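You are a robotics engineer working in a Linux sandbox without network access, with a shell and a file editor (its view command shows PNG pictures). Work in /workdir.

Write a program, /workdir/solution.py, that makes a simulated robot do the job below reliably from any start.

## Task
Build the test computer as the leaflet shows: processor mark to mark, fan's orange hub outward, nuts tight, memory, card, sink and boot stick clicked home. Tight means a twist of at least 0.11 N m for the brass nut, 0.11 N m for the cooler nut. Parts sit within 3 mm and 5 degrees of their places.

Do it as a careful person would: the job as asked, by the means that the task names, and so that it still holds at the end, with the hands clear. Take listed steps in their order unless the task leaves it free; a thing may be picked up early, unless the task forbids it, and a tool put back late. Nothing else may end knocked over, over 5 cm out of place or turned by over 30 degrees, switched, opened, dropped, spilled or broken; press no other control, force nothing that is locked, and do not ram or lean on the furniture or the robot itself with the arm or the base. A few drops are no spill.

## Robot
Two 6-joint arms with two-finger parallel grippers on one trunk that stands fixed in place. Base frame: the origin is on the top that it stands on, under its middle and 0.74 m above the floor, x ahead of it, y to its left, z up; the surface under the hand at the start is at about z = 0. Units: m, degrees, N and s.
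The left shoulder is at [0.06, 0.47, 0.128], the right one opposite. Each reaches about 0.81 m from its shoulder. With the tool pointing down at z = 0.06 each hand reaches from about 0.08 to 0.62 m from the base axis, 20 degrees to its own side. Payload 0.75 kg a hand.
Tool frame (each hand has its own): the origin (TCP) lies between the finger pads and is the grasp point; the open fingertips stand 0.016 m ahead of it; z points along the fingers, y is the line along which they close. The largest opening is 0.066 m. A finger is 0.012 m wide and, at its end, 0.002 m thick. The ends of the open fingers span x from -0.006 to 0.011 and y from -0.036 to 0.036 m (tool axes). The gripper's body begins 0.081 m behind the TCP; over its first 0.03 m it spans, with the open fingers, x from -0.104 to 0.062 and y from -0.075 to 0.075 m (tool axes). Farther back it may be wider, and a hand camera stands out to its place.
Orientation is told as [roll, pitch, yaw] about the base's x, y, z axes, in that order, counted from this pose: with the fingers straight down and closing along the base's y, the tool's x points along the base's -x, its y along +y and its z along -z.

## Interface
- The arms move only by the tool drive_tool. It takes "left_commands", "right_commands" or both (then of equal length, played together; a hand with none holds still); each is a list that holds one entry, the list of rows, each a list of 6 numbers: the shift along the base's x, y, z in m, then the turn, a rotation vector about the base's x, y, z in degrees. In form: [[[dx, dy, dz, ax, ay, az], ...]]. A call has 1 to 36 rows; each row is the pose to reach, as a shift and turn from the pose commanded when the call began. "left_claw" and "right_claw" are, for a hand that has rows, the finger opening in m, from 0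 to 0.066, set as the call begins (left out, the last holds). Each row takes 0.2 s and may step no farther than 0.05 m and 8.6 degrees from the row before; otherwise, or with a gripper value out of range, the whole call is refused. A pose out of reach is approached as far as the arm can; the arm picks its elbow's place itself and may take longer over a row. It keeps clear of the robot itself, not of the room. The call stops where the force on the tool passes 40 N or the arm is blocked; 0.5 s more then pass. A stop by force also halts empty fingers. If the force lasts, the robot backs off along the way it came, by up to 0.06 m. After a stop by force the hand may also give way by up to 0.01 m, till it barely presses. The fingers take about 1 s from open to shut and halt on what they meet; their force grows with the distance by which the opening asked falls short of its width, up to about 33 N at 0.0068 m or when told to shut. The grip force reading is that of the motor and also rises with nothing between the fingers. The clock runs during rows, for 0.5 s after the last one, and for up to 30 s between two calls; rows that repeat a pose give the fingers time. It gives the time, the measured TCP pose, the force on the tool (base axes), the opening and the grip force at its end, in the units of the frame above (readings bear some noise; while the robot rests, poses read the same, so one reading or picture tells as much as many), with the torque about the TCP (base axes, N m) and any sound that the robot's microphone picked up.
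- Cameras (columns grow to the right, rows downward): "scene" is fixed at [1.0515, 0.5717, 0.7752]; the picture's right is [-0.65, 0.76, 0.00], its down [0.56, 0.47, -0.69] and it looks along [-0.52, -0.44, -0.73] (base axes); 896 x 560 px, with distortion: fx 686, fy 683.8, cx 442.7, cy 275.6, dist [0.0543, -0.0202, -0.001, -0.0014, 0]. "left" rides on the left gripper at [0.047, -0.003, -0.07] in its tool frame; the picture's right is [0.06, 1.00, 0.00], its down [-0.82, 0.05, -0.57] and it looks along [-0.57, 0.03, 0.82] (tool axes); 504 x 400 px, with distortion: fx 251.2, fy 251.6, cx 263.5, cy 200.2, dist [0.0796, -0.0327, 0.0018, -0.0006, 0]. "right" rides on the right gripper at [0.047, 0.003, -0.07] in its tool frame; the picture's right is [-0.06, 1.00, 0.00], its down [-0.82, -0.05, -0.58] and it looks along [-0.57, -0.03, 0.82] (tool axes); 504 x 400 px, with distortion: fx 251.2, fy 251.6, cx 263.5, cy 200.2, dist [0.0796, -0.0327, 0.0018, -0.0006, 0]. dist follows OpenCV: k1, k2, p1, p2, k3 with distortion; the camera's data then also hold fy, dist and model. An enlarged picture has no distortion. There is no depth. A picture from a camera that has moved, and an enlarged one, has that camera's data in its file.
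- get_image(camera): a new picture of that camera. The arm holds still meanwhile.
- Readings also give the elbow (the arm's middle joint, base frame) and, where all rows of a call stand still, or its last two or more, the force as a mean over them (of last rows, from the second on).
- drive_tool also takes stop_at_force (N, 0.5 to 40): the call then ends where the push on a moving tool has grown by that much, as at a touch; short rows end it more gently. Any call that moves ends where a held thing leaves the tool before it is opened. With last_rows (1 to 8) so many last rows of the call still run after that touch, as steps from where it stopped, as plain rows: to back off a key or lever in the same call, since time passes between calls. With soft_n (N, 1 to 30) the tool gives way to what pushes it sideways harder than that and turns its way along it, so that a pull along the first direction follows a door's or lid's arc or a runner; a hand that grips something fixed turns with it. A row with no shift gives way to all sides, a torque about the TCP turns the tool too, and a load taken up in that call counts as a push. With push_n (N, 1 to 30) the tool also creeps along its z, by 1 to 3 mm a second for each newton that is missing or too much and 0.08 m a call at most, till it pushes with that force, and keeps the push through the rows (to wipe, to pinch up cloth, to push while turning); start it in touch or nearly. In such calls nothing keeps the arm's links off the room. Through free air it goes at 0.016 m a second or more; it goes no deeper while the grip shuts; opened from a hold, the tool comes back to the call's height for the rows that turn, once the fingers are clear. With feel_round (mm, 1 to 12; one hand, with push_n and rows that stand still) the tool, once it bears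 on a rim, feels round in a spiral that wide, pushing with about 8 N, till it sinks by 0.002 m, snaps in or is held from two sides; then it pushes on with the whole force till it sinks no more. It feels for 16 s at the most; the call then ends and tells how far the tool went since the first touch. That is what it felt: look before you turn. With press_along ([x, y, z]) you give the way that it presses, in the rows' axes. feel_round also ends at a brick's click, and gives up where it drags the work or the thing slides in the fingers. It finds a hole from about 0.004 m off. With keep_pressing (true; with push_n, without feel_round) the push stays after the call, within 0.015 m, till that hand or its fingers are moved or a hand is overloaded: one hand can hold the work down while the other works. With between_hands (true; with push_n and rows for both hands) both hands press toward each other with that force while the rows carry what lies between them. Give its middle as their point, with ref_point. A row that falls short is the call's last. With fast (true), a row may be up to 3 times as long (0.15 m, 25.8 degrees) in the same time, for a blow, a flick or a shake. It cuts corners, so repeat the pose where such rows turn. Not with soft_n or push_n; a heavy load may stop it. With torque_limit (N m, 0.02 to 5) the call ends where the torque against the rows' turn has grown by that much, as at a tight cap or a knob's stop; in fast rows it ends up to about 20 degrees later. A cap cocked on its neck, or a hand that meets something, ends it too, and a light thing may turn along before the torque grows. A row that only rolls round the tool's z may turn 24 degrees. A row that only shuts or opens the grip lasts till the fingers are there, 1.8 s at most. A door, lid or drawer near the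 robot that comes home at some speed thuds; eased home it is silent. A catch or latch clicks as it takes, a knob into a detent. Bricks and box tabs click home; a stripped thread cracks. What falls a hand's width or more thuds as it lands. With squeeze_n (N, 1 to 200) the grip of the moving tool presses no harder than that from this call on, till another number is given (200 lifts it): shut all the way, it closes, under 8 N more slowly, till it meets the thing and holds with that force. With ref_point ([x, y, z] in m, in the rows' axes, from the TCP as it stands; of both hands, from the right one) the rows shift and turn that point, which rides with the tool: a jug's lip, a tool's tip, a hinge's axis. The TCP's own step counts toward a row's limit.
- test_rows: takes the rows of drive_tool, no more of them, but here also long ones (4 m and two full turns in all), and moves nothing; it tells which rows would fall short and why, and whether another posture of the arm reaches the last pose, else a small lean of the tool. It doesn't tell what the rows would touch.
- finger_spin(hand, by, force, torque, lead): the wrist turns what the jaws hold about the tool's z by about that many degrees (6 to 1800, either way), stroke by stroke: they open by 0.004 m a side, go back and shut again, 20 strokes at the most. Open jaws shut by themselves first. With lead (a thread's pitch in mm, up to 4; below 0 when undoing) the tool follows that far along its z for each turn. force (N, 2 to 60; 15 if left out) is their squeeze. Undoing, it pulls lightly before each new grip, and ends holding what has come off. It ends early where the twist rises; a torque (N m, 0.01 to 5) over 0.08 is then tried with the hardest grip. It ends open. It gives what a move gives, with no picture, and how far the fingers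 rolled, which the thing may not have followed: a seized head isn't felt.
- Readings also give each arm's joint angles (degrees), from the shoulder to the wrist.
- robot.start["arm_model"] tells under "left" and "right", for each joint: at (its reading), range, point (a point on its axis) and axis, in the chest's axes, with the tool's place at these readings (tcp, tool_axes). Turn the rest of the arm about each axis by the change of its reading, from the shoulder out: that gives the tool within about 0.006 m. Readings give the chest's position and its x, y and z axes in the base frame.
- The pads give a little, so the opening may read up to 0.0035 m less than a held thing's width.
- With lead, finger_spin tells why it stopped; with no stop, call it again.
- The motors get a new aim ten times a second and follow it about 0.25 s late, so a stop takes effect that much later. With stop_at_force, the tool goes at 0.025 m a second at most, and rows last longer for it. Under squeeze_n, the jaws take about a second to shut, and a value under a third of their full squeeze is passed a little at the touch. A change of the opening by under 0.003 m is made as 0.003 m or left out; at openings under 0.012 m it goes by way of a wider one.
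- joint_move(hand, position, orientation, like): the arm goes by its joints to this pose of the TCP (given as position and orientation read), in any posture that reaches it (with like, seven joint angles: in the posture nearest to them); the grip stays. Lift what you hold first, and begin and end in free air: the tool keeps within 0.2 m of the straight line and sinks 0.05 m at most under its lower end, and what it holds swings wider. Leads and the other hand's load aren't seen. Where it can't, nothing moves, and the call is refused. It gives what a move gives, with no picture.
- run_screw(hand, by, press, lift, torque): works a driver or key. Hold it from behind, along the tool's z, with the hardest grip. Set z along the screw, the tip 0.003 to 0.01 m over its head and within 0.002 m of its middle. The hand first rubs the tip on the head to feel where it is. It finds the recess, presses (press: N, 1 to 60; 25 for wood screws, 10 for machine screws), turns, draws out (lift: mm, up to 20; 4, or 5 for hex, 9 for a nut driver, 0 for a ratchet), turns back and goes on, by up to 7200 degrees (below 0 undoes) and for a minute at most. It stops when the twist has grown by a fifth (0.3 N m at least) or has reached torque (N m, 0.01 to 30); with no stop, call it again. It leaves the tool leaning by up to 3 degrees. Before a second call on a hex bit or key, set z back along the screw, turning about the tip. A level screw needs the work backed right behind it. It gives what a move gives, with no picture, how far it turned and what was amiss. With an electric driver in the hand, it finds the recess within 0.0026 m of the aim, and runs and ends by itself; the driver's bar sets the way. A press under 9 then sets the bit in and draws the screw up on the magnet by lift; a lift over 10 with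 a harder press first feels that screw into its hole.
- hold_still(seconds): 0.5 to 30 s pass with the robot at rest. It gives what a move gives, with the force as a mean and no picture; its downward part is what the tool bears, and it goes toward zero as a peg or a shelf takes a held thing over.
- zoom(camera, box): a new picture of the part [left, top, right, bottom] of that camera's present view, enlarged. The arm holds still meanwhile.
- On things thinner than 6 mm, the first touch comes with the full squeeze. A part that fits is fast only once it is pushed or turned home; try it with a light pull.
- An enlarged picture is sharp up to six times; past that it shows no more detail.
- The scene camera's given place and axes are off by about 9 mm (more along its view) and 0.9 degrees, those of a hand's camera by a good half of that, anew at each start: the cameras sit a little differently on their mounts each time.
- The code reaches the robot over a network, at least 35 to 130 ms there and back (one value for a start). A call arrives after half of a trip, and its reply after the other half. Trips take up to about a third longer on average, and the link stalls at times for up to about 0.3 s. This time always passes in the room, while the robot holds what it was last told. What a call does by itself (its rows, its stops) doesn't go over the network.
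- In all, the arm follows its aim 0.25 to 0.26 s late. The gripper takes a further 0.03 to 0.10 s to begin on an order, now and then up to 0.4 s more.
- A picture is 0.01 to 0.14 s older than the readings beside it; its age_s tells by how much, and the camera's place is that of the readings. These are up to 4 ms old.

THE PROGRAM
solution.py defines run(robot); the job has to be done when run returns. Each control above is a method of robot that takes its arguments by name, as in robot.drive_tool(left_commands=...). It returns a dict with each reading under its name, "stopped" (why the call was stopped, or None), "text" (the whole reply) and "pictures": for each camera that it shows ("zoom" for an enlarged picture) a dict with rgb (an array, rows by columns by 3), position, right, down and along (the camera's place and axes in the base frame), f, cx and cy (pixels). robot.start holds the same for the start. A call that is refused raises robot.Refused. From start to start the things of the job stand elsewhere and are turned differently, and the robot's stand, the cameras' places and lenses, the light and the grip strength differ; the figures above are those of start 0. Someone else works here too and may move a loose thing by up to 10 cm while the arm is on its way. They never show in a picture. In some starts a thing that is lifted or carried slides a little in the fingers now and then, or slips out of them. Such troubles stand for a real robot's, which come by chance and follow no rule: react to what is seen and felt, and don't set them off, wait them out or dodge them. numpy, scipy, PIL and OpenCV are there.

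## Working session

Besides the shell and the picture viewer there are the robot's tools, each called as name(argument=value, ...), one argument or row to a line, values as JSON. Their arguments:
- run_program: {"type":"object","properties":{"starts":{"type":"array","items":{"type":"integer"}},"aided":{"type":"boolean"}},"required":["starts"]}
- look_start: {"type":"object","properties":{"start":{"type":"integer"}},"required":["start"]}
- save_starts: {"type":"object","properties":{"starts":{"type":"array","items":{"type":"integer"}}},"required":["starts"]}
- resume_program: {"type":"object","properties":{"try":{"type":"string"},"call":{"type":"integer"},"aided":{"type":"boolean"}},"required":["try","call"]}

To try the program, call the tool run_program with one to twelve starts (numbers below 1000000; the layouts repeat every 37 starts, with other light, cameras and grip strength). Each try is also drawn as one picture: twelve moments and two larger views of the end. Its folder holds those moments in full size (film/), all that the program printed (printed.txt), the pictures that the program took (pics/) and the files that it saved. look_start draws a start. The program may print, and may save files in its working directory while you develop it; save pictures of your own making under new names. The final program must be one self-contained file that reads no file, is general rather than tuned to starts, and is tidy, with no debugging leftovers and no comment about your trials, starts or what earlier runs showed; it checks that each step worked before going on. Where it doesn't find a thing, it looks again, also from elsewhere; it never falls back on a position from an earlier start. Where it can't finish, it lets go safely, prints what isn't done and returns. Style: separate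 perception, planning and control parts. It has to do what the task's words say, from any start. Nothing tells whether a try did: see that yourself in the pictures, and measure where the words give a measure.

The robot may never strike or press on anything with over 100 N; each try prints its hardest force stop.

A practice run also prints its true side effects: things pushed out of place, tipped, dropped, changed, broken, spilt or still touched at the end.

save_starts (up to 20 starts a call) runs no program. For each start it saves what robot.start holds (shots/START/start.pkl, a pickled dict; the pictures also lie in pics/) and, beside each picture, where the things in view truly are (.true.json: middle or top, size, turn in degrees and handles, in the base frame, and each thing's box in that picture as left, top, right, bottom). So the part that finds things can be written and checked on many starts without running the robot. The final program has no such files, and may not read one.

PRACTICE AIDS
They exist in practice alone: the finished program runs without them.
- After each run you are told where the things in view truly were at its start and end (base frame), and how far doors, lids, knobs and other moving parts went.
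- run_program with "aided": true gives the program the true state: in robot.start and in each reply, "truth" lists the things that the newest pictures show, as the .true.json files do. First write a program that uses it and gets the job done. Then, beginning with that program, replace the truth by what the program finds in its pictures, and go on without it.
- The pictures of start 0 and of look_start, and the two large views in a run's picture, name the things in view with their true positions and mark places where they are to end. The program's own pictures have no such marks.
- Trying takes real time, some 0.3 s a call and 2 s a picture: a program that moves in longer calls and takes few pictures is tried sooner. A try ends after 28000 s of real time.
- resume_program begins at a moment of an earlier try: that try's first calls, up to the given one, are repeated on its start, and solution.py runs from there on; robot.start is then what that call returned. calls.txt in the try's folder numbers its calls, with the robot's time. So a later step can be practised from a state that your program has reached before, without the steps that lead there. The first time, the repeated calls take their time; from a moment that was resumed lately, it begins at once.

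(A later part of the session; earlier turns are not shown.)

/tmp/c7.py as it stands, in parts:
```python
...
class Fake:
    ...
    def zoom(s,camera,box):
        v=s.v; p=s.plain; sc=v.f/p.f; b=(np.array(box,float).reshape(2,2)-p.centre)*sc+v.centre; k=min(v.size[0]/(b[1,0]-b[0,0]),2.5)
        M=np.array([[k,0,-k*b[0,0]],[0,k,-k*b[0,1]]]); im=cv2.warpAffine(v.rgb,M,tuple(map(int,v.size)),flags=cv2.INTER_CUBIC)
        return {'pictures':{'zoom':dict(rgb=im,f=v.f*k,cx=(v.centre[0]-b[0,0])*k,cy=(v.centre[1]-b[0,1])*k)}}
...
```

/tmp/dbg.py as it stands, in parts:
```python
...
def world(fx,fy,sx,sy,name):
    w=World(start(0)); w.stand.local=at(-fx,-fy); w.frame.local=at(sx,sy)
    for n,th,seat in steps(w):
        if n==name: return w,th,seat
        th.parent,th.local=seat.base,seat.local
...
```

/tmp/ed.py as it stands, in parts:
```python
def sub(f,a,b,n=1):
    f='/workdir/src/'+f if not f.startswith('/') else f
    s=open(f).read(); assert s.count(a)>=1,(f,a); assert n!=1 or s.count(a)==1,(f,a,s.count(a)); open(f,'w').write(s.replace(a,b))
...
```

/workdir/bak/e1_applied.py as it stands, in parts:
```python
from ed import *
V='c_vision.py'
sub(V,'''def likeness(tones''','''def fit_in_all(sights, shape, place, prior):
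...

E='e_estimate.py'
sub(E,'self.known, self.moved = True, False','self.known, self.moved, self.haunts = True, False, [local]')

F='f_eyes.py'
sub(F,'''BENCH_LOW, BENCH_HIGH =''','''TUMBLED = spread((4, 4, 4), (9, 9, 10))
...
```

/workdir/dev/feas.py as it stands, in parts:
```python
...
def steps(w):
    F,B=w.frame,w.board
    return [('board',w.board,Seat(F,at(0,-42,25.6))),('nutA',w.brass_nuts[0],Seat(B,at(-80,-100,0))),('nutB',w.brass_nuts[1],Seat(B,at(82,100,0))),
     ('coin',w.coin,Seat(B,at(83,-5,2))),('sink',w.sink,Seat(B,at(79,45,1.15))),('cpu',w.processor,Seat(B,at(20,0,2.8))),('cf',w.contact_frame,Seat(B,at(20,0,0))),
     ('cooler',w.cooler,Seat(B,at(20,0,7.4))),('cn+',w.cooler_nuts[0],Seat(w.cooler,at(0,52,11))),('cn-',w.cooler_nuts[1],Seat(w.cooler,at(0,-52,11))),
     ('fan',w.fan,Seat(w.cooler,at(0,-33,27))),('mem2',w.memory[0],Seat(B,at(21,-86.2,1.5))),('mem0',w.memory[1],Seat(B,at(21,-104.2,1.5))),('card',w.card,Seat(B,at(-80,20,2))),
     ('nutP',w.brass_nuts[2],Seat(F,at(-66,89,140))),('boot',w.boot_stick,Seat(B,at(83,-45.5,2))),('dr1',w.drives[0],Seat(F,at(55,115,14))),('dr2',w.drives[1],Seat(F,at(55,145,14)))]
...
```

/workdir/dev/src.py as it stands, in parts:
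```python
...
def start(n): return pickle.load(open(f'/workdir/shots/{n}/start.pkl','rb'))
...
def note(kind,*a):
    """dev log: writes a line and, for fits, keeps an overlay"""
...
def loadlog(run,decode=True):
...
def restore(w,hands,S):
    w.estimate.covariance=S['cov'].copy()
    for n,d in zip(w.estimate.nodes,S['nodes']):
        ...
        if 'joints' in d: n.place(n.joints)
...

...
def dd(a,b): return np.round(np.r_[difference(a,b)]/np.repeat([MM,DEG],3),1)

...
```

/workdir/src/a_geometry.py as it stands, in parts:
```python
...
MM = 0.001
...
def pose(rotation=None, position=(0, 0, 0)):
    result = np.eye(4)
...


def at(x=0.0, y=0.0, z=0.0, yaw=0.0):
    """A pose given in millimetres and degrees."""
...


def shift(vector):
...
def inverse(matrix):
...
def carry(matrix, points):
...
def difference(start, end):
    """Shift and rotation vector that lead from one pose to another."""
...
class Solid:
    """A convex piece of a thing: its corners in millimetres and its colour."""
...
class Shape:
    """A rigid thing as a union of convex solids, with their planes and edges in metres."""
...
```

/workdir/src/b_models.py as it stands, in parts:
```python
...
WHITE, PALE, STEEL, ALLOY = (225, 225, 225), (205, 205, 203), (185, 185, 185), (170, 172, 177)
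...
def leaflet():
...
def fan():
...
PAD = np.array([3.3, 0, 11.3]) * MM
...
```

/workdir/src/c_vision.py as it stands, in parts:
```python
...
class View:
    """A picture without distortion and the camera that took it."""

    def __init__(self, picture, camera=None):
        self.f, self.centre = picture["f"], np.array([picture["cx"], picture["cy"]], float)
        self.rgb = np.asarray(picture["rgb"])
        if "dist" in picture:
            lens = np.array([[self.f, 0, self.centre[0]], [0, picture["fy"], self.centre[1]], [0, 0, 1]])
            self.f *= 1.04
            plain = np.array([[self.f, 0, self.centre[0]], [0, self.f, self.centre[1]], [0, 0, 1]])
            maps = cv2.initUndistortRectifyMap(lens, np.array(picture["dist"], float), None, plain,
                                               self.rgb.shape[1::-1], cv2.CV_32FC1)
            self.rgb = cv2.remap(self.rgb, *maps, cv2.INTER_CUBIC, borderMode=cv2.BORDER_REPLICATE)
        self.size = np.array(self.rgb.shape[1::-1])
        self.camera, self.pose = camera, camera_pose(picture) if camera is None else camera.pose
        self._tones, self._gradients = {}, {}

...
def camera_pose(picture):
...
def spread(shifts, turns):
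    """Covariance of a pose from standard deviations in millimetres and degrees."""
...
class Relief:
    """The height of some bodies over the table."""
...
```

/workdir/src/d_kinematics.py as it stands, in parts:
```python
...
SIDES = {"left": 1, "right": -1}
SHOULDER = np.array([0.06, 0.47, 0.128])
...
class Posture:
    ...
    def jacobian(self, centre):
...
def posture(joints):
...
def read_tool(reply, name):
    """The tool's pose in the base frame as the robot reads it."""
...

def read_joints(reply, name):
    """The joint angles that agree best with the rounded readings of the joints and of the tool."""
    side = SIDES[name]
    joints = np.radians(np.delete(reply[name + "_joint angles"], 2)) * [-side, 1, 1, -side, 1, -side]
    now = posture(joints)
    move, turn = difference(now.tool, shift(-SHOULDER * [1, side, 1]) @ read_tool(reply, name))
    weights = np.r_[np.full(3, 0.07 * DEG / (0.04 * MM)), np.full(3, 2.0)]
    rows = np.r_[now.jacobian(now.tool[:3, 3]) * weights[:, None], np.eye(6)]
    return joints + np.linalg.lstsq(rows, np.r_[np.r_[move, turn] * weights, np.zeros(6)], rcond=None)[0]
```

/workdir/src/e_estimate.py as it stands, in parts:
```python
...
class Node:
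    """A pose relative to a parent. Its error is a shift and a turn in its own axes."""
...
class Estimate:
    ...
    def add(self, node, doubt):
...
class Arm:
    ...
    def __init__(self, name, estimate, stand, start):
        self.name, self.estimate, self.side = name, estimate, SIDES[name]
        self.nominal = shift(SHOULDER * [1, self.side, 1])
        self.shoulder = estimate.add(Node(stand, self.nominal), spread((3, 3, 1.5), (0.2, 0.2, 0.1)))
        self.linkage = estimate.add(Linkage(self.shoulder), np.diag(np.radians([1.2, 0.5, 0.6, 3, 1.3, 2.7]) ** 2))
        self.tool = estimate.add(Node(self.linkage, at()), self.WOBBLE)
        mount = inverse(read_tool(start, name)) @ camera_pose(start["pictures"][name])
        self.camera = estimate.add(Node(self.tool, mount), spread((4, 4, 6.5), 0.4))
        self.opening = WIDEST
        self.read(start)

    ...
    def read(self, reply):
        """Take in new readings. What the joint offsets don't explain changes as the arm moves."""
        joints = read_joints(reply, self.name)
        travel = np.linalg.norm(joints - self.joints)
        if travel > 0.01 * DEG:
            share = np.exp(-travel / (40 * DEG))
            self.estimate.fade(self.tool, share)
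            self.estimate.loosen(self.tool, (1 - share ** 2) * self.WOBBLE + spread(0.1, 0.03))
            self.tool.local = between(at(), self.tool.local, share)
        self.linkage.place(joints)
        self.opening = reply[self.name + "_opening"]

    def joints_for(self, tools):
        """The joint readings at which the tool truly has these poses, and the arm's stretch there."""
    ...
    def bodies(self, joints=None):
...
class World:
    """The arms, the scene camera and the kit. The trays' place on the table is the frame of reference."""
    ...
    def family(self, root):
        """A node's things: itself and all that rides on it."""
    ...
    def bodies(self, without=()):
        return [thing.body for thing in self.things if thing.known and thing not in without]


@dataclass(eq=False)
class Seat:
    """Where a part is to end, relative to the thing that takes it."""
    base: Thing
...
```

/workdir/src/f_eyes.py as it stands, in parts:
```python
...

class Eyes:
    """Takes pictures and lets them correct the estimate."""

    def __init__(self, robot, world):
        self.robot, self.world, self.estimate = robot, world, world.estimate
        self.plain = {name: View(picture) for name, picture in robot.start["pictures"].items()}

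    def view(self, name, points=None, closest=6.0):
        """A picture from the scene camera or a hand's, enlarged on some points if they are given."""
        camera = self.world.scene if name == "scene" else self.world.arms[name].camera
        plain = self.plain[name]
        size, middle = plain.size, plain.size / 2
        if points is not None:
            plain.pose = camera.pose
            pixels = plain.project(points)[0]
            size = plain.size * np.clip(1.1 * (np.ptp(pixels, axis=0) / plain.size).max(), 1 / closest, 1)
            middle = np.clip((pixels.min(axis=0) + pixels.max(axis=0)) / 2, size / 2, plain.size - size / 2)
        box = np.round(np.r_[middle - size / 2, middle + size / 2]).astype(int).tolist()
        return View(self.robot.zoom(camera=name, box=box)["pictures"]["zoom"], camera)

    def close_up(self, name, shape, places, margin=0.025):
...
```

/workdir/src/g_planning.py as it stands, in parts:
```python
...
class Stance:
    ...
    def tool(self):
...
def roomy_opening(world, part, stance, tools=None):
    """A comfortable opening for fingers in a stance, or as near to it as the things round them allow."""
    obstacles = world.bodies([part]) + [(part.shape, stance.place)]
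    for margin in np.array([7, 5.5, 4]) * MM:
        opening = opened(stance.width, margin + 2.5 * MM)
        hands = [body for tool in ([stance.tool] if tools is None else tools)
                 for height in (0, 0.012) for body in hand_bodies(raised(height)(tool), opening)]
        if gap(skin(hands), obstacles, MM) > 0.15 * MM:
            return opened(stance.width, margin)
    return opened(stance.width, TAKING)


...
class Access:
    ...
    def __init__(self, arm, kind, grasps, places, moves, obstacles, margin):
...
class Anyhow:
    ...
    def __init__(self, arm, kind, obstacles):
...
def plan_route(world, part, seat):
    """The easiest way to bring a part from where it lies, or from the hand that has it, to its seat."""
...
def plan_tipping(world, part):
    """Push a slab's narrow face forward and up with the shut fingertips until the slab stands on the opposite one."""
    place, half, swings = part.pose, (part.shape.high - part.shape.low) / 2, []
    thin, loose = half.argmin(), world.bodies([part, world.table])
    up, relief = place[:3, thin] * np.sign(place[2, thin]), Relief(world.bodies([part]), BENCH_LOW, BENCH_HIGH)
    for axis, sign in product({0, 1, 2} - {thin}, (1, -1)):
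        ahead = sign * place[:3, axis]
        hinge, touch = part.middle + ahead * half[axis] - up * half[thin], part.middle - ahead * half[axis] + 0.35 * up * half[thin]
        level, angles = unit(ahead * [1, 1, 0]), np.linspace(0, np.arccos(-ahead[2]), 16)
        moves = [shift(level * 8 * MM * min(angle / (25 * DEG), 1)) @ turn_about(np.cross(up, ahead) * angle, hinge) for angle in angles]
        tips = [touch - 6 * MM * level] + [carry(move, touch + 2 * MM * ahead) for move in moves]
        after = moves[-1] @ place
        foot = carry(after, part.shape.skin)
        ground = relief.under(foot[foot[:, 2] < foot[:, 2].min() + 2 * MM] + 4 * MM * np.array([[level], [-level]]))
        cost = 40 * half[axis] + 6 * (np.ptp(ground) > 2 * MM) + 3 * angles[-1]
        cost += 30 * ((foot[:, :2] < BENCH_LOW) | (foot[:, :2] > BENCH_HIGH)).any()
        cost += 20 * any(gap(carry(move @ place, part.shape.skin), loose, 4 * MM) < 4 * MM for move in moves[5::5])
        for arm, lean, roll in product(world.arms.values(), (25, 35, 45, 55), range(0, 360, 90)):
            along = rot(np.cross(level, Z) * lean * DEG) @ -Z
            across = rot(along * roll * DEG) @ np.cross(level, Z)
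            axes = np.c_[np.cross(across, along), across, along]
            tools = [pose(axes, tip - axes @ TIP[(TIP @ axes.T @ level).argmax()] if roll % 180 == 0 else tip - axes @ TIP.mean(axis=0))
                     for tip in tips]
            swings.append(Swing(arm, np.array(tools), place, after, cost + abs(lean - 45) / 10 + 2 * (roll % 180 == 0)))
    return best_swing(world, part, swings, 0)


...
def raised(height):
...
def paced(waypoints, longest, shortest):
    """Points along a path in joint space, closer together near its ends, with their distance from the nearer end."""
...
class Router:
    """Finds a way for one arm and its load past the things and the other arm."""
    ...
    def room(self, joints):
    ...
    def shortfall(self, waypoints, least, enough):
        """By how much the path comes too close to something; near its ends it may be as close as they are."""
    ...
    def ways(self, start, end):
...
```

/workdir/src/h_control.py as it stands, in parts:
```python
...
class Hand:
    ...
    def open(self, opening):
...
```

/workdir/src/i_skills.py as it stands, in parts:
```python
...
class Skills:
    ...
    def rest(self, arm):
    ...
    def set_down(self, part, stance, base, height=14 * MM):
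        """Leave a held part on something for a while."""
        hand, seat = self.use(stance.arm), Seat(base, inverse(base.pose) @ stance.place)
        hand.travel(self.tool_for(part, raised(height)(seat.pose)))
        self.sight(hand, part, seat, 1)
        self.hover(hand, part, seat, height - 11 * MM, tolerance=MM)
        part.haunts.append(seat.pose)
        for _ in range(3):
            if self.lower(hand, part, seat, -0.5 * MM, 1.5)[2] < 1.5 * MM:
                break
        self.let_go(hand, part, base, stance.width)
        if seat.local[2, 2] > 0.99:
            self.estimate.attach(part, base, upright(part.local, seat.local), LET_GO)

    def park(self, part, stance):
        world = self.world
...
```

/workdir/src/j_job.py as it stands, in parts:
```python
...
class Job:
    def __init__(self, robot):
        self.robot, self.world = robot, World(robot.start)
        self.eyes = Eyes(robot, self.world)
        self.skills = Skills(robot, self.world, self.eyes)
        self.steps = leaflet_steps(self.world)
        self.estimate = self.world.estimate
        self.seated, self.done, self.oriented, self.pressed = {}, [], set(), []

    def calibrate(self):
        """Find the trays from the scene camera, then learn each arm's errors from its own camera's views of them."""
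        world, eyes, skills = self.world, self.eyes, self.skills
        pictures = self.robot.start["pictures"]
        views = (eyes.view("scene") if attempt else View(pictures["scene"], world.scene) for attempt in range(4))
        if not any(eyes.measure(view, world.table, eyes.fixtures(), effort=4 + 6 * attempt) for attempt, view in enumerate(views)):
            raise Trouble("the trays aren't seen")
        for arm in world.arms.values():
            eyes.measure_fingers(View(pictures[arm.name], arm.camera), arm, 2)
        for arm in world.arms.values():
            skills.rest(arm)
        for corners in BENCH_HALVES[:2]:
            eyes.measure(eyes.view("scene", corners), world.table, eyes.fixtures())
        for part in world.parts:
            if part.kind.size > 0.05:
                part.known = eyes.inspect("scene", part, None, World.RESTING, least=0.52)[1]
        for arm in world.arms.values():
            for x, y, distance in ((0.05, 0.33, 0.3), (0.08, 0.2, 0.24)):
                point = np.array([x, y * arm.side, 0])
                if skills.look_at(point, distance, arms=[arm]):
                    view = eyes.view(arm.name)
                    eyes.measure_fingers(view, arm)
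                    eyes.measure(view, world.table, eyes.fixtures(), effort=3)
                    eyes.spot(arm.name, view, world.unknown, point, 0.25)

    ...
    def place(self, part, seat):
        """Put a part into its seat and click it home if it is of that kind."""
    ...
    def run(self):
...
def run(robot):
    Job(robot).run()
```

```bash
cd /workdir; cat > /tmp/h1.py <<'E'
from src import *
L=loadlog('015_start42',False)
for i in (180,181,182,183):
    n,k,r=L[i]; print(i,n,r.get('left_opening'),r.get('left_grip_force'),r.get('left_position'),r.get('left_force'),r.get('stopped'))
class R: start=L[0][2]
J=Job(R); w=J.world
restore(w,J.skills.hands,L[130][2]['snap'])
arm=w.arms['left']
t=time.time(); route=plan_route(w,w.fan,J.steps[10].seat); print(time.time()-t)
st=route.stances[0]
print(dd(at(),st.tool),np.degrees(arm.joints_for(st.tool)[0]),np.degrees(arm.joints))
top=carry(w.fan.pose,w.fan.shape.corners)[:,2].max(); rise=min(max(top-carry(st.tool,PAD)[2],0),.025)+8*MM
tg=raised(rise+13*MM)(st.tool); op=roomy_opening(w,w.fan,st)
ro=Router(w,arm,max(op,arm.opening)); end=arm.joints_for(tg)[0]; print('end',np.degrees(end),ro.room(end)/MM,ro.room(arm.joints)/MM, op, arm.opening)
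least=min(ro.room(arm.joints),ro.room(end))
for wp in ro.ways(arm.joints,end):
    print(len(wp),ro.shortfall(wp,least,1)/MM,[round(ro.room(j)/MM) for j in paced(wp,22*MM,8*MM)[0]])
print(arm.shoulder.pose[:3,3])
E
./py /tmp/h1.py; sed -n '/^def gap/,/^def skin/p' src/a_geometry.py; sed -n '/^def leaflet/,$p' src/b_models.py
```

```text
180 drive_tool 0.0242 33.1 [0.2737, 0.2014, 0.0981] [1.7, -0.9, 0.4] None
181 drive_tool 0.0242 33.2 [0.2754, 0.2013, 0.1286] [0.7, -0.6, -5.1] None
182 zoom None None None None None
183 drive_tool 0.0 26.1 [0.2747, 0.1996, 0.2213] [0.2, 0.0, 0.3] stopped in row 5 (left hand): the held thing left the tool; the commanded pose is now the measured one
0.3969457149505615
[-237.   281.    87.1   48.1 -158.2    6.5] [-48.58  -3.91 124.26 -14.99  63.83 -74.97] [  8.69 -33.55 113.87   0.2   89.37   7.67]
end [-48.59  -6.17 121.59 -14.35  68.55 -76.52] 14.0 14.0 0.039 0.0536
2 0.0 [14, 14, 14, 14, 14, 14, 14, 14, 14, 14, 14, 14, 14, 14, 14, 14, 14, 14]
4 0.0 [14, 14, 14, 14, 14, 14, 14, 14, 14, 14, 14, 14, 14, 14, 14, 14, 14, 14]
4 0.0 [14, 14, 14, 14, 14, 14, 14, 14, 14, 14, 14, 14, 14, 14, 14, 14, 14, 14]
6 0.0 [14, 14, 14, 14, 14, 14, 14, 14, 14, 14, 14, 14, 14, 14, 14, 14, 14, 14, 14, 14]
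8 0.0 [14, 14, 14, 14, 14, 14, 14, 14, 14, 14, 14, 14, 14, 14, 14, 14, 14, 14, 14, 14, 14, 14, 14]
9 0.0 [14, 14, 14, 14, 14, 14, 14, 14, 14, 14, 14, 14, 14, 14, 14, 14, 14, 14, 14, 14, 14, 14, 14, 14, 14, 14, 14, 14, 14, 14, 14, 14, 14, 14, 14, 14, 14, 14]
11 0.0 [14, 14, 14, 14, 14, 14, 14, 14, 14, 14, 14, 14, 14, 14, 14, 14, 14, 14, 14, 14, 14, 14, 14, 14, 14, 14, 14, 14, 14]
12 0.0 [14, 14, 14, 14, 14, 14, 14, 14, 14, 14, 14, 14, 14, 14, 14, 14, 14, 14, 14, 14, 14, 14, 14, 14, 14, 14, 14, 14, 14, 14, 14, 14, 14, 14, 14, 14, 14, 14, 14, 14, 14, 14, 14]
17 0.0 [14, 14, 14, 14, 14, 14, 14, 14, 14, 14, 14, 14, 14, 14, 14, 14, 14, 14, 14, 14, 14, 14, 14, 14, 14, 14, 14, 14, 14, 14, 14, 14, 14, 14, 14, 14]
18 0.0 [14, 14, 14, 14, 14, 14, 14, 14, 14, 14, 14, 14, 14, 14, 14, 14, 14, 14, 14, 14, 14, 14, 14, 14, 14, 14, 14, 14, 14, 14, 14, 14, 14, 14, 14, 14, 14, 14, 14, 14, 14, 14, 14, 14, 14, 14, 14, 14, 14, 14]
[-0.39  0.53  0.13]
def gap(points, bodies, reach):
    """About the least distance from points to bodies, a list of (shape, pose): at most reach, negative inside."""
    if not bodies:
        return reach
    points = np.ascontiguousarray(points.T)
    corners = np.array([place[:3] for _, place in bodies]) @ np.array([shape.box for shape, _ in bodies])
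    apart = np.maximum(corners.min(axis=2) - points.max(axis=1), points.min(axis=1) - corners.max(axis=2)).max(axis=1)
    for index in np.argsort(apart):
        margin = max(reach, 0)
        if apart[index] > margin:
            break
        shape, place = bodies[index]
        local = place[:3, :3].T @ (points - place[:3, 3:])
        local = local[:, ((local > shape.low[:, None] - margin) & (local < shape.high[:, None] + margin)).all(axis=0)]
        if not local.size:
            continue
        near = True
        for axis, coordinates in enumerate(local):
            near = near & (np.abs(coordinates - shape.middles[:, axis, None]) < shape.halves[:, axis, None] + margin)
        solid, point = np.nonzero(near)
        if len(solid):
            counts = shape.plane_count[solid]
            pair, rank = ranges(counts)
            planes = shape.planes[shape.first_plane[solid][pair] + rank]
            outside = np.einsum("ij,ji->i", planes[:, :3], local[:, point[pair]]) + planes[:, 3]
            reach = min(reach, np.maximum.reduceat(outside, np.cumsum(counts) - counts).min())
    return reach


def skin(bodies, step=1):
def leaflet():
    face = [[x + back, y, z] for x, z in ((-150, 0), (-270, 285)) for y in (-213, 213) for back in (0, -3)]
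    return Shape([Solid(np.array(face, float), WHITE, False), box((-335, -150), (-213, 213), (0, 4), WHITE, False)])


def frame():
    solids = [bevelled((-105, 105), (-165, 165), (4, 12), ALLOY, 1.5),
              box(about(POST[0], 5.8), about(POST[1], 5.8), (12, 138), ALLOY), stud(*POST, 138, 147)]
    solids += [rod(centre, 4.5, (12, 24), BRASS, sides=6) for centre in BOARD_STUDS + STANDOFFS]
    solids += [stud(*centre, 24, 33) for centre in BOARD_STUDS]
    for centre in BAYS:
        solids += pocket(centre, (39, 8.9), (12, 47), 3.5, 1.7, (68, 66, 65), (68, 66, 65))
    return Shape(solids)


def board():
    solids = [box((-95.4, 95.8), (-114.8, 114.8), (-1.6, 0), DARK_BLUE), box((-92, 94), (-90, 90), (-0.1, 0.01), BLUE),
              spot(-80, -100, 2.4, 0, HOLE), spot(82, 100, 2.4, 0, HOLE),
              patch([(43.8, -40.2), (60.2, -40.2), (60.2, -23.9)], 0, YELLOW),
              box((-58, -48), (-64.2, -30.2), (0, 8.3), WHITE), box((-34.5, 45), (90, 113.6), (0, 31), (160, 160, 160)),
              box(about(20, 19), about(0, 19), (0, 2.7), (80, 80, 82)), box(about(20, 16), about(0, 16), (0, 2.75), BRASS),
              box(about(79, 10), about(45, 15), (0, 1.15), (90, 90, 92))]
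    solids += [spot(x, y, 2.85, 0.02, BLACK, 1.4) for x, y in ((-81.3, -82.9), (-81.3, 82.9), (84.2, 82.9))]
    solids += [box(about(-28, 4), about(11 * index, 4), (0, 4.4), (70, 70, 72)) for index in range(-3, 4)]
    solids += [rod((12 + 11 * index, 82), 3.2, (0, 7.8), STEEL, sides=12) for index in range(-3, 4)]
    solids += brackets((20, 0), (22.25, 22.25), (11.3, 11.3), 3, 4.7, BLACK)
    solids += brackets((79, 45), (14.4, 20.4), (6.5, 12.5), 2.2, 5, WHITE)
    solids += pocket((-80, 20), (3.85, 47.7), (0, 9.3), 2.9, 1.2, WHITE)
    solids += pocket((83, -45.5), (4.3, 8.3), (0, 11.3), 1.8, 0.9, (150, 155, 170), (30, 40, 120))
    solids += pocket((83, -5), (4.1, 12.5), (0, 10.1), 2.2, 0.9, BLACK)
    for centre in COOLER_STUDS:
        solids += [rod(centre, 4.45, (0, 15), BLACK), stud(*centre, 15, 25.3)]
    for index, centre in enumerate(MEMORY_SLOTS):
        solids += pocket(centre, (69.5, 3.6), (0, 7.2), 2.65, 1.1, BLACK if index % 2 else WHITE)
        solids += [box(about(centre[0] + end, 1.8), about(centre[1], 2.9), (0, 11), WHITE) for end in (-71.2, 71.2)]
    return Shape(solids)


def nut(colour):
    return Shape([rod((0, 0), 7.87, (2.9, 12.9), colour, sides=24), rod((0, 0), 4.5, (0, 2.9), colour, exact=False),
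                  spot(0, 0, 2.1, 12.9, tuple(0.35 * np.array(colour)))])


def coin():
    return Shape([rod((0, 10), 10, (-1.6, 1.6), STEEL, axis=0, sides=32)])


def sink():
    fins = [box((-12, 12), about(y, 0.68), (2, 17), BRASS) for y in np.linspace(-17.35, 17.35, 10)]
    return Shape(fins + [box((-12, 12), (-18, 18), (0, 2), BRASS)])


def processor():
    return Shape([box(about(0, 18.8), about(0, 18.8), (0, 1.25), GREEN),
                  box(about(0, 16.45), about(0, 16.45), (1.25, 4.65), PALE),
                  patch([(15.9, -15.9), (3, -15.9), (15.9, -3)], 4.65, YELLOW)])


def contact_frame():
    return Shape(walls(about(0, 28), about(0, 28), (0, 6.5), 5.45, RED))


def cooler():
    solids = [box((-40, 40), (-20, 20), (30, 105.5), (120, 120, 120)), box((-40, 40), (-20, 20), (105.5, 106.1), PALE),
              box(about(0, 17.8), about(0, 17.8), (0, 8), COPPER), box((-20, 20), (-14, 14), (8, 30), COPPER, False),
              box((-9.1, 9.1), (-61, 61), (8, 11), PALE)]
    for side in (1, -1):
        solids += [rod((22.1 * side, y), 3, (106.1, 107.4), COPPER, sides=12) for y in (9, -9)]
        solids += [spot(0, 52 * side, 2.7, 11, BLACK),
                   box((41 * side, 43.5 * side), (-48.5, -20), (24, 72), BLACK),
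                   box((33 * side, 43.5 * side), (-48.5, -46), (24, 72), BLACK),
                   box((32 * side, 43.5 * side), (-48.5, -20), (24, 27), BLACK)]
    return Shape(solids)


def fan():
    solids = [box((-40, 40), (8.4 * side, 12.5 * side), (0, 80), CREAM) for side in (1, -1)]
    return Shape(solids + [rod((40, 0), 40, (-8.4, 8.4), CREAM, 1, 24, False),
                           rod((40, 0), 37, (-12.53, 12.53), BROWN, 1, 32),
                           rod((40, 0), 10, (-12.56, 0), ORANGE, 1, 12, False),
                           rod((40, 0), 13, (0, 12.56), CREAM, 1, 12, False)])


def memory():
    return Shape([bevelled((-63.1, 63.1), (-3.3, 3.3), (9, 40), RED, 0.95), box((-66.5, 66.5), (-0.8, 0.8), (0, 31), BLACK),
                  box((44, 60.2), (-3.5, 3.5), (9, 40.2), WHITE)])


def card():
    solids = [box((0.9, 30), (-80, 90.2), (12.2, 105.1), WHITE), box((-0.8, 0.8), (-80.2, 91.5), (8, 105.3), BLACK),
              box((-0.8, 0.8), (-44.5, 44.5), (0, 8), BRASS, False), box((-2, 29), (96.2, 97.2), (4.9, 112), GREY),
              box((3.1, 24.7), (97.2, 122), (110.4, 112), STEEL), spot(14, 111, 2.9, 112, SLATE)]
    for y in (-37.1, 46.9):
        solids += [rod((y, 58.9), 38.3, (29.9, 30.02), BLACK, 0, 32), rod((y, 58.9), 10, (29.9, 30.05), TEAL, 0, 12, False)]
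    return Shape(solids)


def boot_stick():
    return Shape([bevelled((-4.55, 4.55), (-9, 9), (11.5, 45.4), YELLOW, 1.5),
                  box((-2.25, 2.25), (-6, 6), (0, 11.5), STEEL, False)])


def drive():
    labels = [box((-28, 28), about(4.85 * side, 0.03), (38.7, 89), PALE) for side in (1, -1)]
    return Shape([bevelled((-35.1, 35.1), (-4.85, 4.85), (0, 100), TEAL, 0.6)] + labels)


def blade(side):
    """The slim end of a finger in the tool's axes, with the hand shut."""
    corners = [[-1.3, 0, 15.3], [8.4, 0, 15.3], [-1.3, 1.9, 15.3], [8.4, 1.9, 15.3],
               [-14.3, 3.5, -20], [15.4, 3.5, -20], [-14.3, 17.4, -20], [15.4, 17.4, -20]]
    return Shape([Solid(np.array(corners) * [1, side, 1], BLACK, False)])


def knuckle(side):
    sections = ((-20, (-14.3, 16), (3.5, 17.4)), (-41, (-22, 24), (5.5, 27)), (-54, (-27, 27), (7, 28)),
                (-81, (-22, 22), (7, 30)))
    solids = [box(xs, side * np.array(ys), (z,), None).corners for z, xs, ys in sections]
    return Shape([Solid(np.concatenate(part), BLACK, False) for part in (solids[:2], solids[1:])])


FINGER_EDGES = np.array([[[8.44, 1.83, 15.2], [18.35, 24.06, -35]], [[-27.06, 7.03, -55], [-1.32, -0.11, 15.2]],
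                         [[-1.32, -0.11, 15.2], [8.44, -0.11, 15.2]]]) * MM
BLADES = {side: blade(side) for side in (1, -1)}
KNUCKLES = {side: knuckle(side) for side in (1, -1)}
PALM = Shape([box((-21, 21), (-75, 75), (-107, -81), BLACK, False), box((-30, 29), (-26, 26), (-205, -81), BLACK, False),
              box((-106, -58), (-22, 22), (-130, -88), BLACK, False), box((-60, -25), (-12, 12), (-135, -95), BLACK, False)])
LENS = Shape([box((37, 62), (-13, 13), (-92, -68), BLACK, False)])
LINKS = (Shape([box((-25, 25), (-45, 45), (-30, 310), BLACK, False), box((-25, 85), (-45, 45), (270, 325), BLACK, False)]),
         Shape([box((-22, 22), (-32, 32), (-25, 320), BLACK, False)]))
PLINTH = Shape([rod((0, 0), 112, (-128, -108), BLACK, exact=False), rod((0, 0), 65, (-108, 20), BLACK, exact=False)])
PAD = np.array([3.3, 0, 11.3]) * MM
TIP = np.array([[-1.3, 0, 15.3], [8.4, 0, 15.3]]) * MM
NARROWEST, WIDEST = 0.0122, 0.066


def opened(width, margin):
    return float(np.clip(width + 2 * margin, NARROWEST, WIDEST))


def hand_bodies(tool, opening):
    """The two blades first, then the bulkier pieces of a hand."""
    fingers = [(shapes[side], tool @ shift(Y * side * opening / 2)) for shapes in (BLADES, KNUCKLES) for side in (1, -1)]
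    return fingers + [(PALM, tool), (LENS, tool)]
```

```bash
cd /workdir; cat > /tmp/h2.py <<'E'
from src import *
L=loadlog('015_start42',False)
class R: start=L[0][2]
J=Job(R); w=J.world
for i in (129,130,131,132,156,157,158,159,160):
    n,k,r=L[i]; print(i,n,list(k)[:2],r.get('left_position'),r.get('right_position'),r.get('left_joint angles'))
restore(w,J.skills.hands,L[130][2]['snap'])
arm=w.arms['left']
route=plan_route(w,w.fan,J.steps[10].seat)
for a in w.arms.values(): a.read(L[131][2])
st=route.stances[0]
top=carry(w.fan.pose,w.fan.shape.corners)[:,2].max(); rise=min(max(top-carry(st.tool,PAD)[2],0),.025)+8*MM
tg=raised(rise+13*MM)(st.tool); op=roomy_opening(w,w.fan,st)
ro=Router(w,arm,max(op,arm.opening)); end=arm.joints_for(tg)[0]; print('end',np.degrees(end),ro.room(end)/MM,ro.room(arm.joints)/MM, op, arm.opening)
print(ro.way(arm.joints,end)[1])
print([ (t.name,dd(at(),t.pose)) for t in w.family(arm.tool)])
E
./py /tmp/h2.py; sed -n '/===== 10/,/\[140 /p' runs/015_start42/log.txt | grep -v guess | head -20 | cut -c1-160
```

```text
129 zoom ['camera', 'box'] None None None
130 zoom ['camera', 'box'] None None None
131 drive_tool ['right_commands'] [0.2728, 0.5034, 0.2647] [0.2753, -0.5014, 0.2694] [-8.7, -33.6, 0.0, 113.9, -0.2, 89.4, -7.7]
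132 zoom ['camera', 'box'] None None None
156 drive_tool ['left_commands', 'left_claw'] [0.2017, 0.113, 0.1367] [0.2735, -0.5023, 0.2686] [87.6, 40.0, 0.0, 76.0, -49.1, 122.9, -76.1]
157 drive_tool ['left_commands'] [0.2014, 0.1127, 0.1555] [0.2735, -0.5023, 0.2686] [87.6, 38.5, 0.0, 74.9, -50.3, 124.7, -78.3]
158 zoom ['camera', 'box'] None None None
159 drive_tool ['left_commands'] [0.2029, 0.1124, 0.173] [0.2735, -0.5023, 0.2686] [87.6, 36.7, 0.0, 74.1, -51.7, 125.4, -80.9]
160 drive_tool ['left_commands'] [0.2037, 0.1116, 0.1809] [0.2735, -0.5023, 0.2686] [87.6, 36.0, 0.0, 73.7, -52.3, 125.7, -81.6]
end [-48.59  -6.17 121.59 -14.35  68.55 -76.52] 14.0 14.0 0.039 0.0536
0.0
[]
[129 174] ===== 10 fan
[130 174]    #68 scene fan: ok s=0.83 n=641 z=0.0 [0. 0. 0.] [-0.  0. -0.]
[130 174] twins fan scene [-96.  96.] 96
[130 174] ROUTE fan [('l', 3, 45), ('l', 4, 45), ('r', 2, 23), ('r', 2, 23)] False
fan: no free way for the left arm
[131 182] TROUBLE Trouble('no free way for the left arm')
[132 182]    #69 scene frame: ok s=0.65 n=565 z=0.3 [-0.4 -0.3 -0. ] [-0.  0.  0.]
[133 182]    #70 scene trays: ok s=0.68 n=493 z=0.3 [0. 0. 0.] [ 0. -0. -0.]
[134 182]    #71 scene fan: ok s=0.83 n=641 z=0.1 [ 0.1  0.3 -0.1] [-0.   0.1  0.1]
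[135 182]    #72 scene trays: NO s=0.42 n=235 z=0.9 [ 0.1  0.  -0. ] [ 0. -0. -0.]
[135 182]    #73 scene frame: ok s=0.62 n=91 z=0.3 [ 0.2  0.2 -0. ] [-0. -0. -0.]
[138 201]    #74 left trays: ok s=0.75 n=505 z=2.0 [ 2.  -0.2 -1.9] [-0.2  0.  -0.1]
[138 201]    #75 left frame: NO s=0.00 n=0 z=0.0 [0. 0. 0.] [0. 0. 0.]
[140 204]    #76 left trays: ok s=0.98 n=246 z=1.2 [ 0.8 -0.   0.8] [ 0.  -0.1  0. ]
```

```bash
cd /workdir; cat > /tmp/h2.py <<'E'
from src import *
L=loadlog('015_start42',False)
class R: start=L[0][2]
J=Job(R); w=J.world
restore(w,J.skills.hands,L[132][2]['snap']); w.fan.known=True
arm=w.arms['left']
route=plan_route(w,w.fan,J.steps[10].seat)
st=route.stances[0]
top=carry(w.fan.pose,w.fan.shape.corners)[:,2].max(); rise=min(max(top-carry(st.tool,PAD)[2],0),.025)+8*MM
tg=raised(rise+13*MM)(st.tool); op=roomy_opening(w,w.fan,st)
ro=Router(w,arm,max(op,arm.opening)); end=arm.joints_for(tg)[0]; print('end',np.degrees(end),ro.room(end)/MM,ro.room(arm.joints)/MM, op, arm.opening)
print(st.tool)
least=min(ro.room(arm.joints),ro.room(end))
for wp in list(ro.ways(arm.joints,end))[:5]:
    print(len(wp),ro.shortfall(wp,least,1)/MM,[round(ro.room(j)/MM) for j in paced(wp,22*MM,8*MM)[0]])
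for t in w.things: print(t.name,round(gap(carry(tg,ro.points),[t.body],.03)/MM,1),end='; ')
E
./py /tmp/h2.py
```

```text
end [-86.21   6.31 118.55  40.12  84.02  44.92] 12.533586057504598 14.0 0.039 0.0536
[[ 0.59  0.56  0.59 -0.25]
 [ 0.4  -0.83  0.39  0.27]
 [ 0.7   0.   -0.71  0.08]
 [ 0.    0.    0.    1.  ]]
2 14.367980403046616 [14, 14, 14, 14, 14, 14, 14, 14, 14, 14, 14, 14, 14, 14, 14, 14, 14, 14, 14, 14, 14, 14, 14, 14, 14, 14, 11, 0, -1, -1, -1, 1, -1, 0, 4, 0, -1, 0, 2, 8, 13]
4 14.367980697099398 [14, 14, 14, 14, 14, 14, 14, 14, 14, 14, 14, 14, 14, 14, 14, 14, 14, 14, 14, 14, 14, 14, 14, 14, 14, 14, 11, 0, -1, -1, -1, 1, -1, 0, 4, 0, -1, 0, 2, 8, 13]
5 14.277710462246063 [14, 14, 14, 14, 14, 14, 14, 14, 14, 14, 14, 14, 14, 14, 14, 14, 14, 14, 14, 14, 14, 14, 14, 14, 14, 14, 14, 4, 0, -1, -1, -1, 5, 0, 3, 1, 0, -1, -1, 3, 8, 13]
6 14.3809146557755 [14, 14, 14, 14, 14, 14, 14, 14, 14, 14, 14, 14, 14, 14, 14, 14, 14, 14, 14, 14, 14, 14, 14, 14, 14, 14, 14, 13, 4, -1, -1, -1, -1, 3, 3, 7, 2, -1, -1, -1, -1, 3, 8, 13]
8 14.348183123343672 [14, 14, 14, 14, 14, 14, 14, 14, 14, 14, 14, 14, 14, 14, 14, 14, 14, 14, 14, 14, 14, 14, 14, 14, 14, 14, 14, 14, 14, 10, 4, -1, -1, -1, -1, 4, 12, 5, 0, 0, -1, -1, -1, -1, 3, 9, 13]
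trays 30.0; leaflet 12.5; frame 30.0; main board 30.0; brass nut 30.0; brass nut 30.0; brass nut 30.0; cooler nut 30.0; cooler nut 30.0; coin cell 30.0; chipset sink 30.0; processor 30.0; contact frame 30.0; tower cooler 30.0; fan 15.1; memory stick 30.0; memory stick 30.0; video card 30.0; boot stick 30.0; slim drive 30.0; slim drive 30.0; 
```

```bash
cd /workdir; ls runs | tr '\n' ' '; echo; grep -H -B3 -A2 -E "slipped|left the tool" runs/014_start*/log.txt | grep -v '#' | cut -c1-190 | head -50; grep -h -E "grip fan" runs/01[45]*/log.txt | wc -l; grep -h -A8 -B8 "slipped" runs/015_start49/log.txt | grep -v '#' | cut -c1-170
```

```text
001_start0 003_start7 004_start7 005_start4 005_start7 005_start8 006_start0 006_start16 006_start18 006_start4 006_start7 007_start0 007_start16 007_start4 007_start7 008_start0 008_start7 009_start0 009_start7 010_start0 010_start1 010_start12 010_start3 010_start5 010_start9 011_start2 012_start113 012_start2 012_start39 012_start76 013_start2 013_start39 013_start76 013_start8 014_start111 014_start113 014_start114 014_start115 014_start116 014_start117 014_start118 014_start119 014_start120 014_start121 014_start123 014_start124 015_start38 015_start40 015_start41 015_start42 015_start43 015_start44 015_start45 015_start46 015_start47 015_start48 015_start49 015_start51 
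runs/014_start111/log.txt-[85 112] at grasp 1.82 [ 2.  -0.3 -3.4]
runs/014_start111/log.txt-[86 114] grip coin cell 24.5 20.0 33.2
runs/014_start111/log.txt:[87 115] TROUBLE Dropped('it slipped out of the left hand')
runs/014_start111/log.txt-[90 120] guess coin cell [-11. 388.  47.] 0.46 25 0.97 0.97
--
runs/014_start111/log.txt-[340 485] taken [ 0.2  -1.61 -4.6 ] 24.1 [ 1.4  0.2  0.6  0.   1.3 -0.6]
runs/014_start111/log.txt-[340 485] travel left 21 4.2
runs/014_start111/log.txt:[341 488]    STOPPED stopped in row 4 (left hand): the held thing left the tool; the commanded pose is now the measured one
runs/014_start111/log.txt:[341 488]    TEXT stopped in row 4 (left hand): the held thing left the tool; the commanded pose is now the measured one
runs/014_start111/log.txt:[341 488] TROUBLE Dropped('it slipped out of the left hand')
runs/014_start111/log.txt-[344 493] guess fan [-154.  257.   19.] 0.88 318 1.83 1.83
--
runs/014_start114/log.txt-[369 578] taken [ 1.  -1.  -3.8] 25.0 [-20.2  -0.1  23.4   0.1  -0.7   0.3]
runs/014_start114/log.txt-[369 578] ROUTE fan [('l', 0, 38), ('l', 3, 38), ('r', 4, 22), ('r', 2, 22)] False
runs/014_start114/log.txt:[370 582]    STOPPED stopped in row 1 (left hand): the held thing left the tool; the commanded pose is now the measured one
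runs/014_start114/log.txt:[370 582]    TEXT stopped in row 1 (left hand): the held thing left the tool; the commanded pose is now the measured one
runs/014_start114/log.txt:[370 582] TROUBLE Dropped('it slipped out of the left hand')
runs/014_start114/log.txt-[374 587] guess fan [-47. 253.  83.] 0.45 82 0.67 0.67
10
[482 539] at grasp 0.79 False [ 0.05 -0.33 -0.7 ] [-1.8  -0.82  2.  ]
[483 540] grip contact frame 4.0 5.45 33.0
[485 542] taken [-0.39 -0.21 -3.6 ] 4.0 [ 0.1  0.  -0.2  0.2 -0.3 -0.4]
[486 545]    STOPPED stopped in row 9 (left hand): the held thing left the tool; the commanded pose is now the measured one
[486 545]    TEXT stopped in row 9 (left hand): the held thing left the tool; the commanded pose is now the measured one
contact frame: it slipped out of the left hand
[486 545] TROUBLE Dropped('it slipped out of the left hand')
[495 565] guess contact frame [  7. 217.  11.] 0.5 77 -1.27 -1.27
[495 565] guess contact frame [-10. 217.  12.] 0.53 113 -1.68 -1.68
```

```bash
cd /workdir; cat dev/ed.py; cat > /tmp/e6.py <<'E'
from ed import *
import re
# --- joints from the hand camera's pose
sub('d_kinematics.py','''def read_joints(reply, name):
    """The joint angles that agree best with the rounded readings of the joints and of the tool."""
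    side = SIDES[name]
    joints = np.radians(np.delete(reply[name + "_joint angles"], 2)) * [-side, 1, 1, -side, 1, -side]
    now = posture(joints)
    move, turn = difference(now.tool, shift(-SHOULDER * [1, side, 1]) @ read_tool(reply, name))
    weights = np.r_[np.full(3, 0.07 * DEG / (0.04 * MM)), np.full(3, 2.0)]
    rows = np.r_[now.jacobian(now.tool[:3, 3]) * weights[:, None], np.eye(6)]
    return joints + np.linalg.lstsq(rows, np.r_[np.r_[move, turn] * weights, np.zeros(6)], rcond=None)[0]
''','''def read_joints(reply, name):
    side = SIDES[name]
    return np.radians(np.delete(reply[name + "_joint angles"], 2)) * [-side, 1, 1, -side, 1, -side]


def refined(joints, tool):
    """The joint angles that agree best with rough ones and with a reading of the tool's pose."""
    now = posture(joints)
    weights = np.r_[np.full(3, 0.07 * DEG / (0.04 * MM)), np.full(3, 2.0)]
    rows = np.r_[now.jacobian(now.tool[:3, 3]) * weights[:, None], np.eye(6)]
    return joints + np.linalg.lstsq(rows, np.r_[np.r_[difference(now.tool, tool)] * weights, np.zeros(6)], rcond=None)[0]
''')
sub('e_estimate.py','''        mount = inverse(read_tool(start, name)) @ camera_pose(start["pictures"][name])
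        self.camera = estimate.add(Node(self.tool, mount), spread((4, 4, 6.5), 0.4))
''','''        self.mount = inverse(read_tool(start, name)) @ camera_pose(start["pictures"][name])
        self.camera = estimate.add(Node(self.tool, self.mount), spread((4, 4, 6.5), 0.4))
''')
sub('e_estimate.py','''        """Take in new readings. What the joint offsets don't explain changes as the arm moves."""
        joints = read_joints(reply, self.name)
        travel''','''        self._move(read_joints(reply, self.name), read_tool(reply, self.name))
        self.opening = reply[self.name + "_opening"]

    def read_camera(self, picture):
        """The arm may creep on after a call, which the place of its camera shows. Tells by how much it has."""
        before = self.tool.pose[:3, 3]
        self._move(self.joints, camera_pose(picture) @ inverse(self.mount))
        return np.linalg.norm(self.tool.pose[:3, 3] - before)

    def _move(self, joints, tool):
        """Take in new readings. What the joint offsets don't explain changes as the arm moves."""
        joints = refined(joints, inverse(self.nominal) @ tool)
        travel''')
sub('e_estimate.py','''        if travel > 0.01 * DEG:''','''        if travel > 0.1 * DEG:''')
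sub('e_estimate.py','''        self.linkage.place(joints)
        self.opening = reply[self.name + "_opening"]
''','''        self.linkage.place(joints)
''')
sub('e_estimate.py','''        return [thing.body for thing in self.things if thing.known and thing not in without]
''','''        return [thing.body for thing in self.things if thing.known and thing not in without]

    def obstacles(self, without=()):
        """What the arms keep clear of, the table first."""
        return self.bodies(without) + [(BEHIND_LEAFLET, self.leaflet.pose)]
''')
sub('b_models.py','''PAD = np.array''','''BEHIND_LEAFLET = Shape([Solid(np.array([(x, y, z) for x, z in ((-151, 0), (-271, 285), (-420, 285), (-420, 0))
                                        for y in (-213, 213)], float), WHITE, False)])
PAD = np.array''')
s=open('/workdir/src/g_planning.py').read()
s=s.replace('world.bodies(','world.obstacles(').replace('Relief(world.obstacles([part])','Relief(world.bodies([part])')
open('/workdir/src/g_planning.py','w').write(s)
sub('f_eyes.py','''    def __init__(self, robot, world):
        self.robot, self.world, self.estimate = robot, world, world.estimate
        self.plain = {name: View(picture) for name, picture in robot.start["pictures"].items()}
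''','''    def __init__(self, robot, world, start):
        self.robot, self.world, self.estimate = robot, world, world.estimate
        cameras = {"scene": world.scene, **{name: arm.camera for name, arm in world.arms.items()}}
        self.plain = {name: View(start["pictures"][name], camera) for name, camera in cameras.items()}
''')
sub('f_eyes.py','''        camera = self.world.scene if name == "scene" else self.world.arms[name].camera
        plain = self.plain[name]
        size, middle = plain.size, plain.size / 2
        if points is not None:
            plain.pose = camera.pose
''','''        plain = self.plain[name]
        size, middle = plain.size, plain.size / 2
        if points is not None:
            plain.pose = plain.camera.pose
''')
sub('f_eyes.py','''        return View(self.robot.zoom(camera=name, box=box)["pictures"]["zoom"], camera)
''','''        for _ in range(3):
            picture = self.robot.zoom(camera=name, box=box)["pictures"]["zoom"]
            crept = 0 if name == "scene" else self.world.arms[name].read_camera(picture)
            note("crept", crept / MM) if crept > 0.6 * MM else None
            if crept < 1.2 * MM:
                break
        return View(picture, plain.camera)
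''')
sub('f_eyes.py','''class Eyes:''','''def first_look(robot):
    """The readings and the pictures once the arms have come to rest."""
    readings = robot.hold_still(seconds=2)
    return {**readings, "pictures": {name: robot.get_image(camera=name)["pictures"][name] for name in ("scene", *SIDES)}}


class Eyes:''')
sub('c_vision.py','''    def __init__(self, picture, camera=None):''','''    def __init__(self, picture, camera):''')
sub('c_vision.py','''camera, camera_pose(picture) if camera is None else camera.pose''','''camera, camera.pose''')
sub('j_job.py','''    def __init__(self, robot):
        self.robot, self.world = robot, World(robot.start)
        self.eyes = Eyes(robot, self.world)
''','''    def __init__(self, robot, start):
        self.robot, self.world = robot, World(start)
        self.eyes = Eyes(robot, self.world, start)
''')
sub('j_job.py','''        pictures = self.robot.start["pictures"]
        views = (eyes.view("scene") if attempt else View(pictures["scene"], world.scene) for attempt in range(4))
''','''        views = (eyes.view("scene") if attempt else eyes.plain["scene"] for attempt in range(4))
''')
sub('j_job.py','''View(pictures[arm.name], arm.camera), arm, 2)''','''eyes.plain[arm.name], arm, 2)''')
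sub('j_job.py','''    Job(robot).run()''','''    Job(robot, first_look(robot)).run()''')
E
./py /tmp/e6.py; grep -n "bodies(" src/i_skills.py src/g_planning.py | cut -c1-170
cat > /tmp/h3.py <<'E'
from src import *
L=loadlog('015_start49',False)
for n,k,r in L[1:12]:
    if n=='zoom': print(k,{a:b for a,b in r['pictures']['zoom'].items() if a!='rgb'}); 
print({a:b for a,b in L[0][2]['pictures']['left'].items() if a!='rgb'})
E
./py /tmp/h3.py | tail -2; cat /sys/fs/cgroup/memory.max; free -m
```

```text
def sub(f,a,b,n=1):
    f='/workdir/src/'+f if not f.startswith('/') else f
    s=open(f).read(); assert s.count(a)>=1,(f,a); assert n!=1 or s.count(a)==1,(f,a,s.count(a)); open(f,'w').write(s.replace(a,b))
def cut(f,a,b,new):
    """replace from the start of a up to (not including) b"""
    f='/workdir/src/'+f; s=open(f).read(); assert s.count(a)==1,(f,a,s.count(a)); i=s.index(a); j=len(s) if b is None else s.index(b,i+1); open(f,'w').write(s[:i]+new+s[j:])
src/i_skills.py:172:            grounded = gap(tips - 1.7 * MM * Z, self.world.bodies([part]), MM) < 0
src/g_planning.py:45:    bodies = hand_bodies(tool, opening)
src/g_planning.py:75:                 for height in (0, 0.012) for body in hand_bodies(raised(height)(tool), opening)]
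src/g_planning.py:115:                shut = hand_bodies(tools[0], self.grasps.widths[index])[:2]
src/g_planning.py:199:        first, second = (hand_bodies(backed(stance.grasp, back), opened(stance.width, margin))
src/g_planning.py:229:        left, right = (stance.arm.bodies(stance.arm.joints_for(stance.tool)[0]) for stance in pair)
src/g_planning.py:502:    up, relief = place[:3, thin] * np.sign(place[2, thin]), Relief(world.bodies([part]), BENCH_LOW, BENCH_HIGH)
src/g_planning.py:587:        self.obstacles = world.obstacles(load) + world.other(arm).bodies()
src/g_planning.py:589:        self.points = np.concatenate([skin(hand_bodies(at(), opening), 3)] + [
{'camera': 'scene', 'box': [538, 278, 729, 397]} {'position': array([0.97, 0.11, 1.18]), 'right': array([0.08, 1.  , 0.  ]), 'down': array([ 0.9 , -0.07, -0.42]), 'along': array([-0.42,  0.03, -0.91]), 'f': 3283.5, 'cx': -449.3, 'cy': -11.5, 'age_s': 0.034}
{'position': array([0.15, 0.7 , 0.36]), 'right': array([-0.06,  1.  , -0.01]), 'down': array([0.82, 0.06, 0.56]), 'along': array([ 0.56,  0.02, -0.82]), 'f': 251.2, 'cx': 263.5, 'cy': 200.2, 'fy': 251.6, 'dist': array([ 0.08, -0.03,  0.  , -0.  ,  0.  ]), 'model': 'radial', 'age_s': 0.028}
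               total        used        free      shared  buff/cache   available
Mem:            3984         409        3445          13         360        3575
Swap:              0           0           0cat: /sys/fs/cgroup/memory.max: No such file or directory
```

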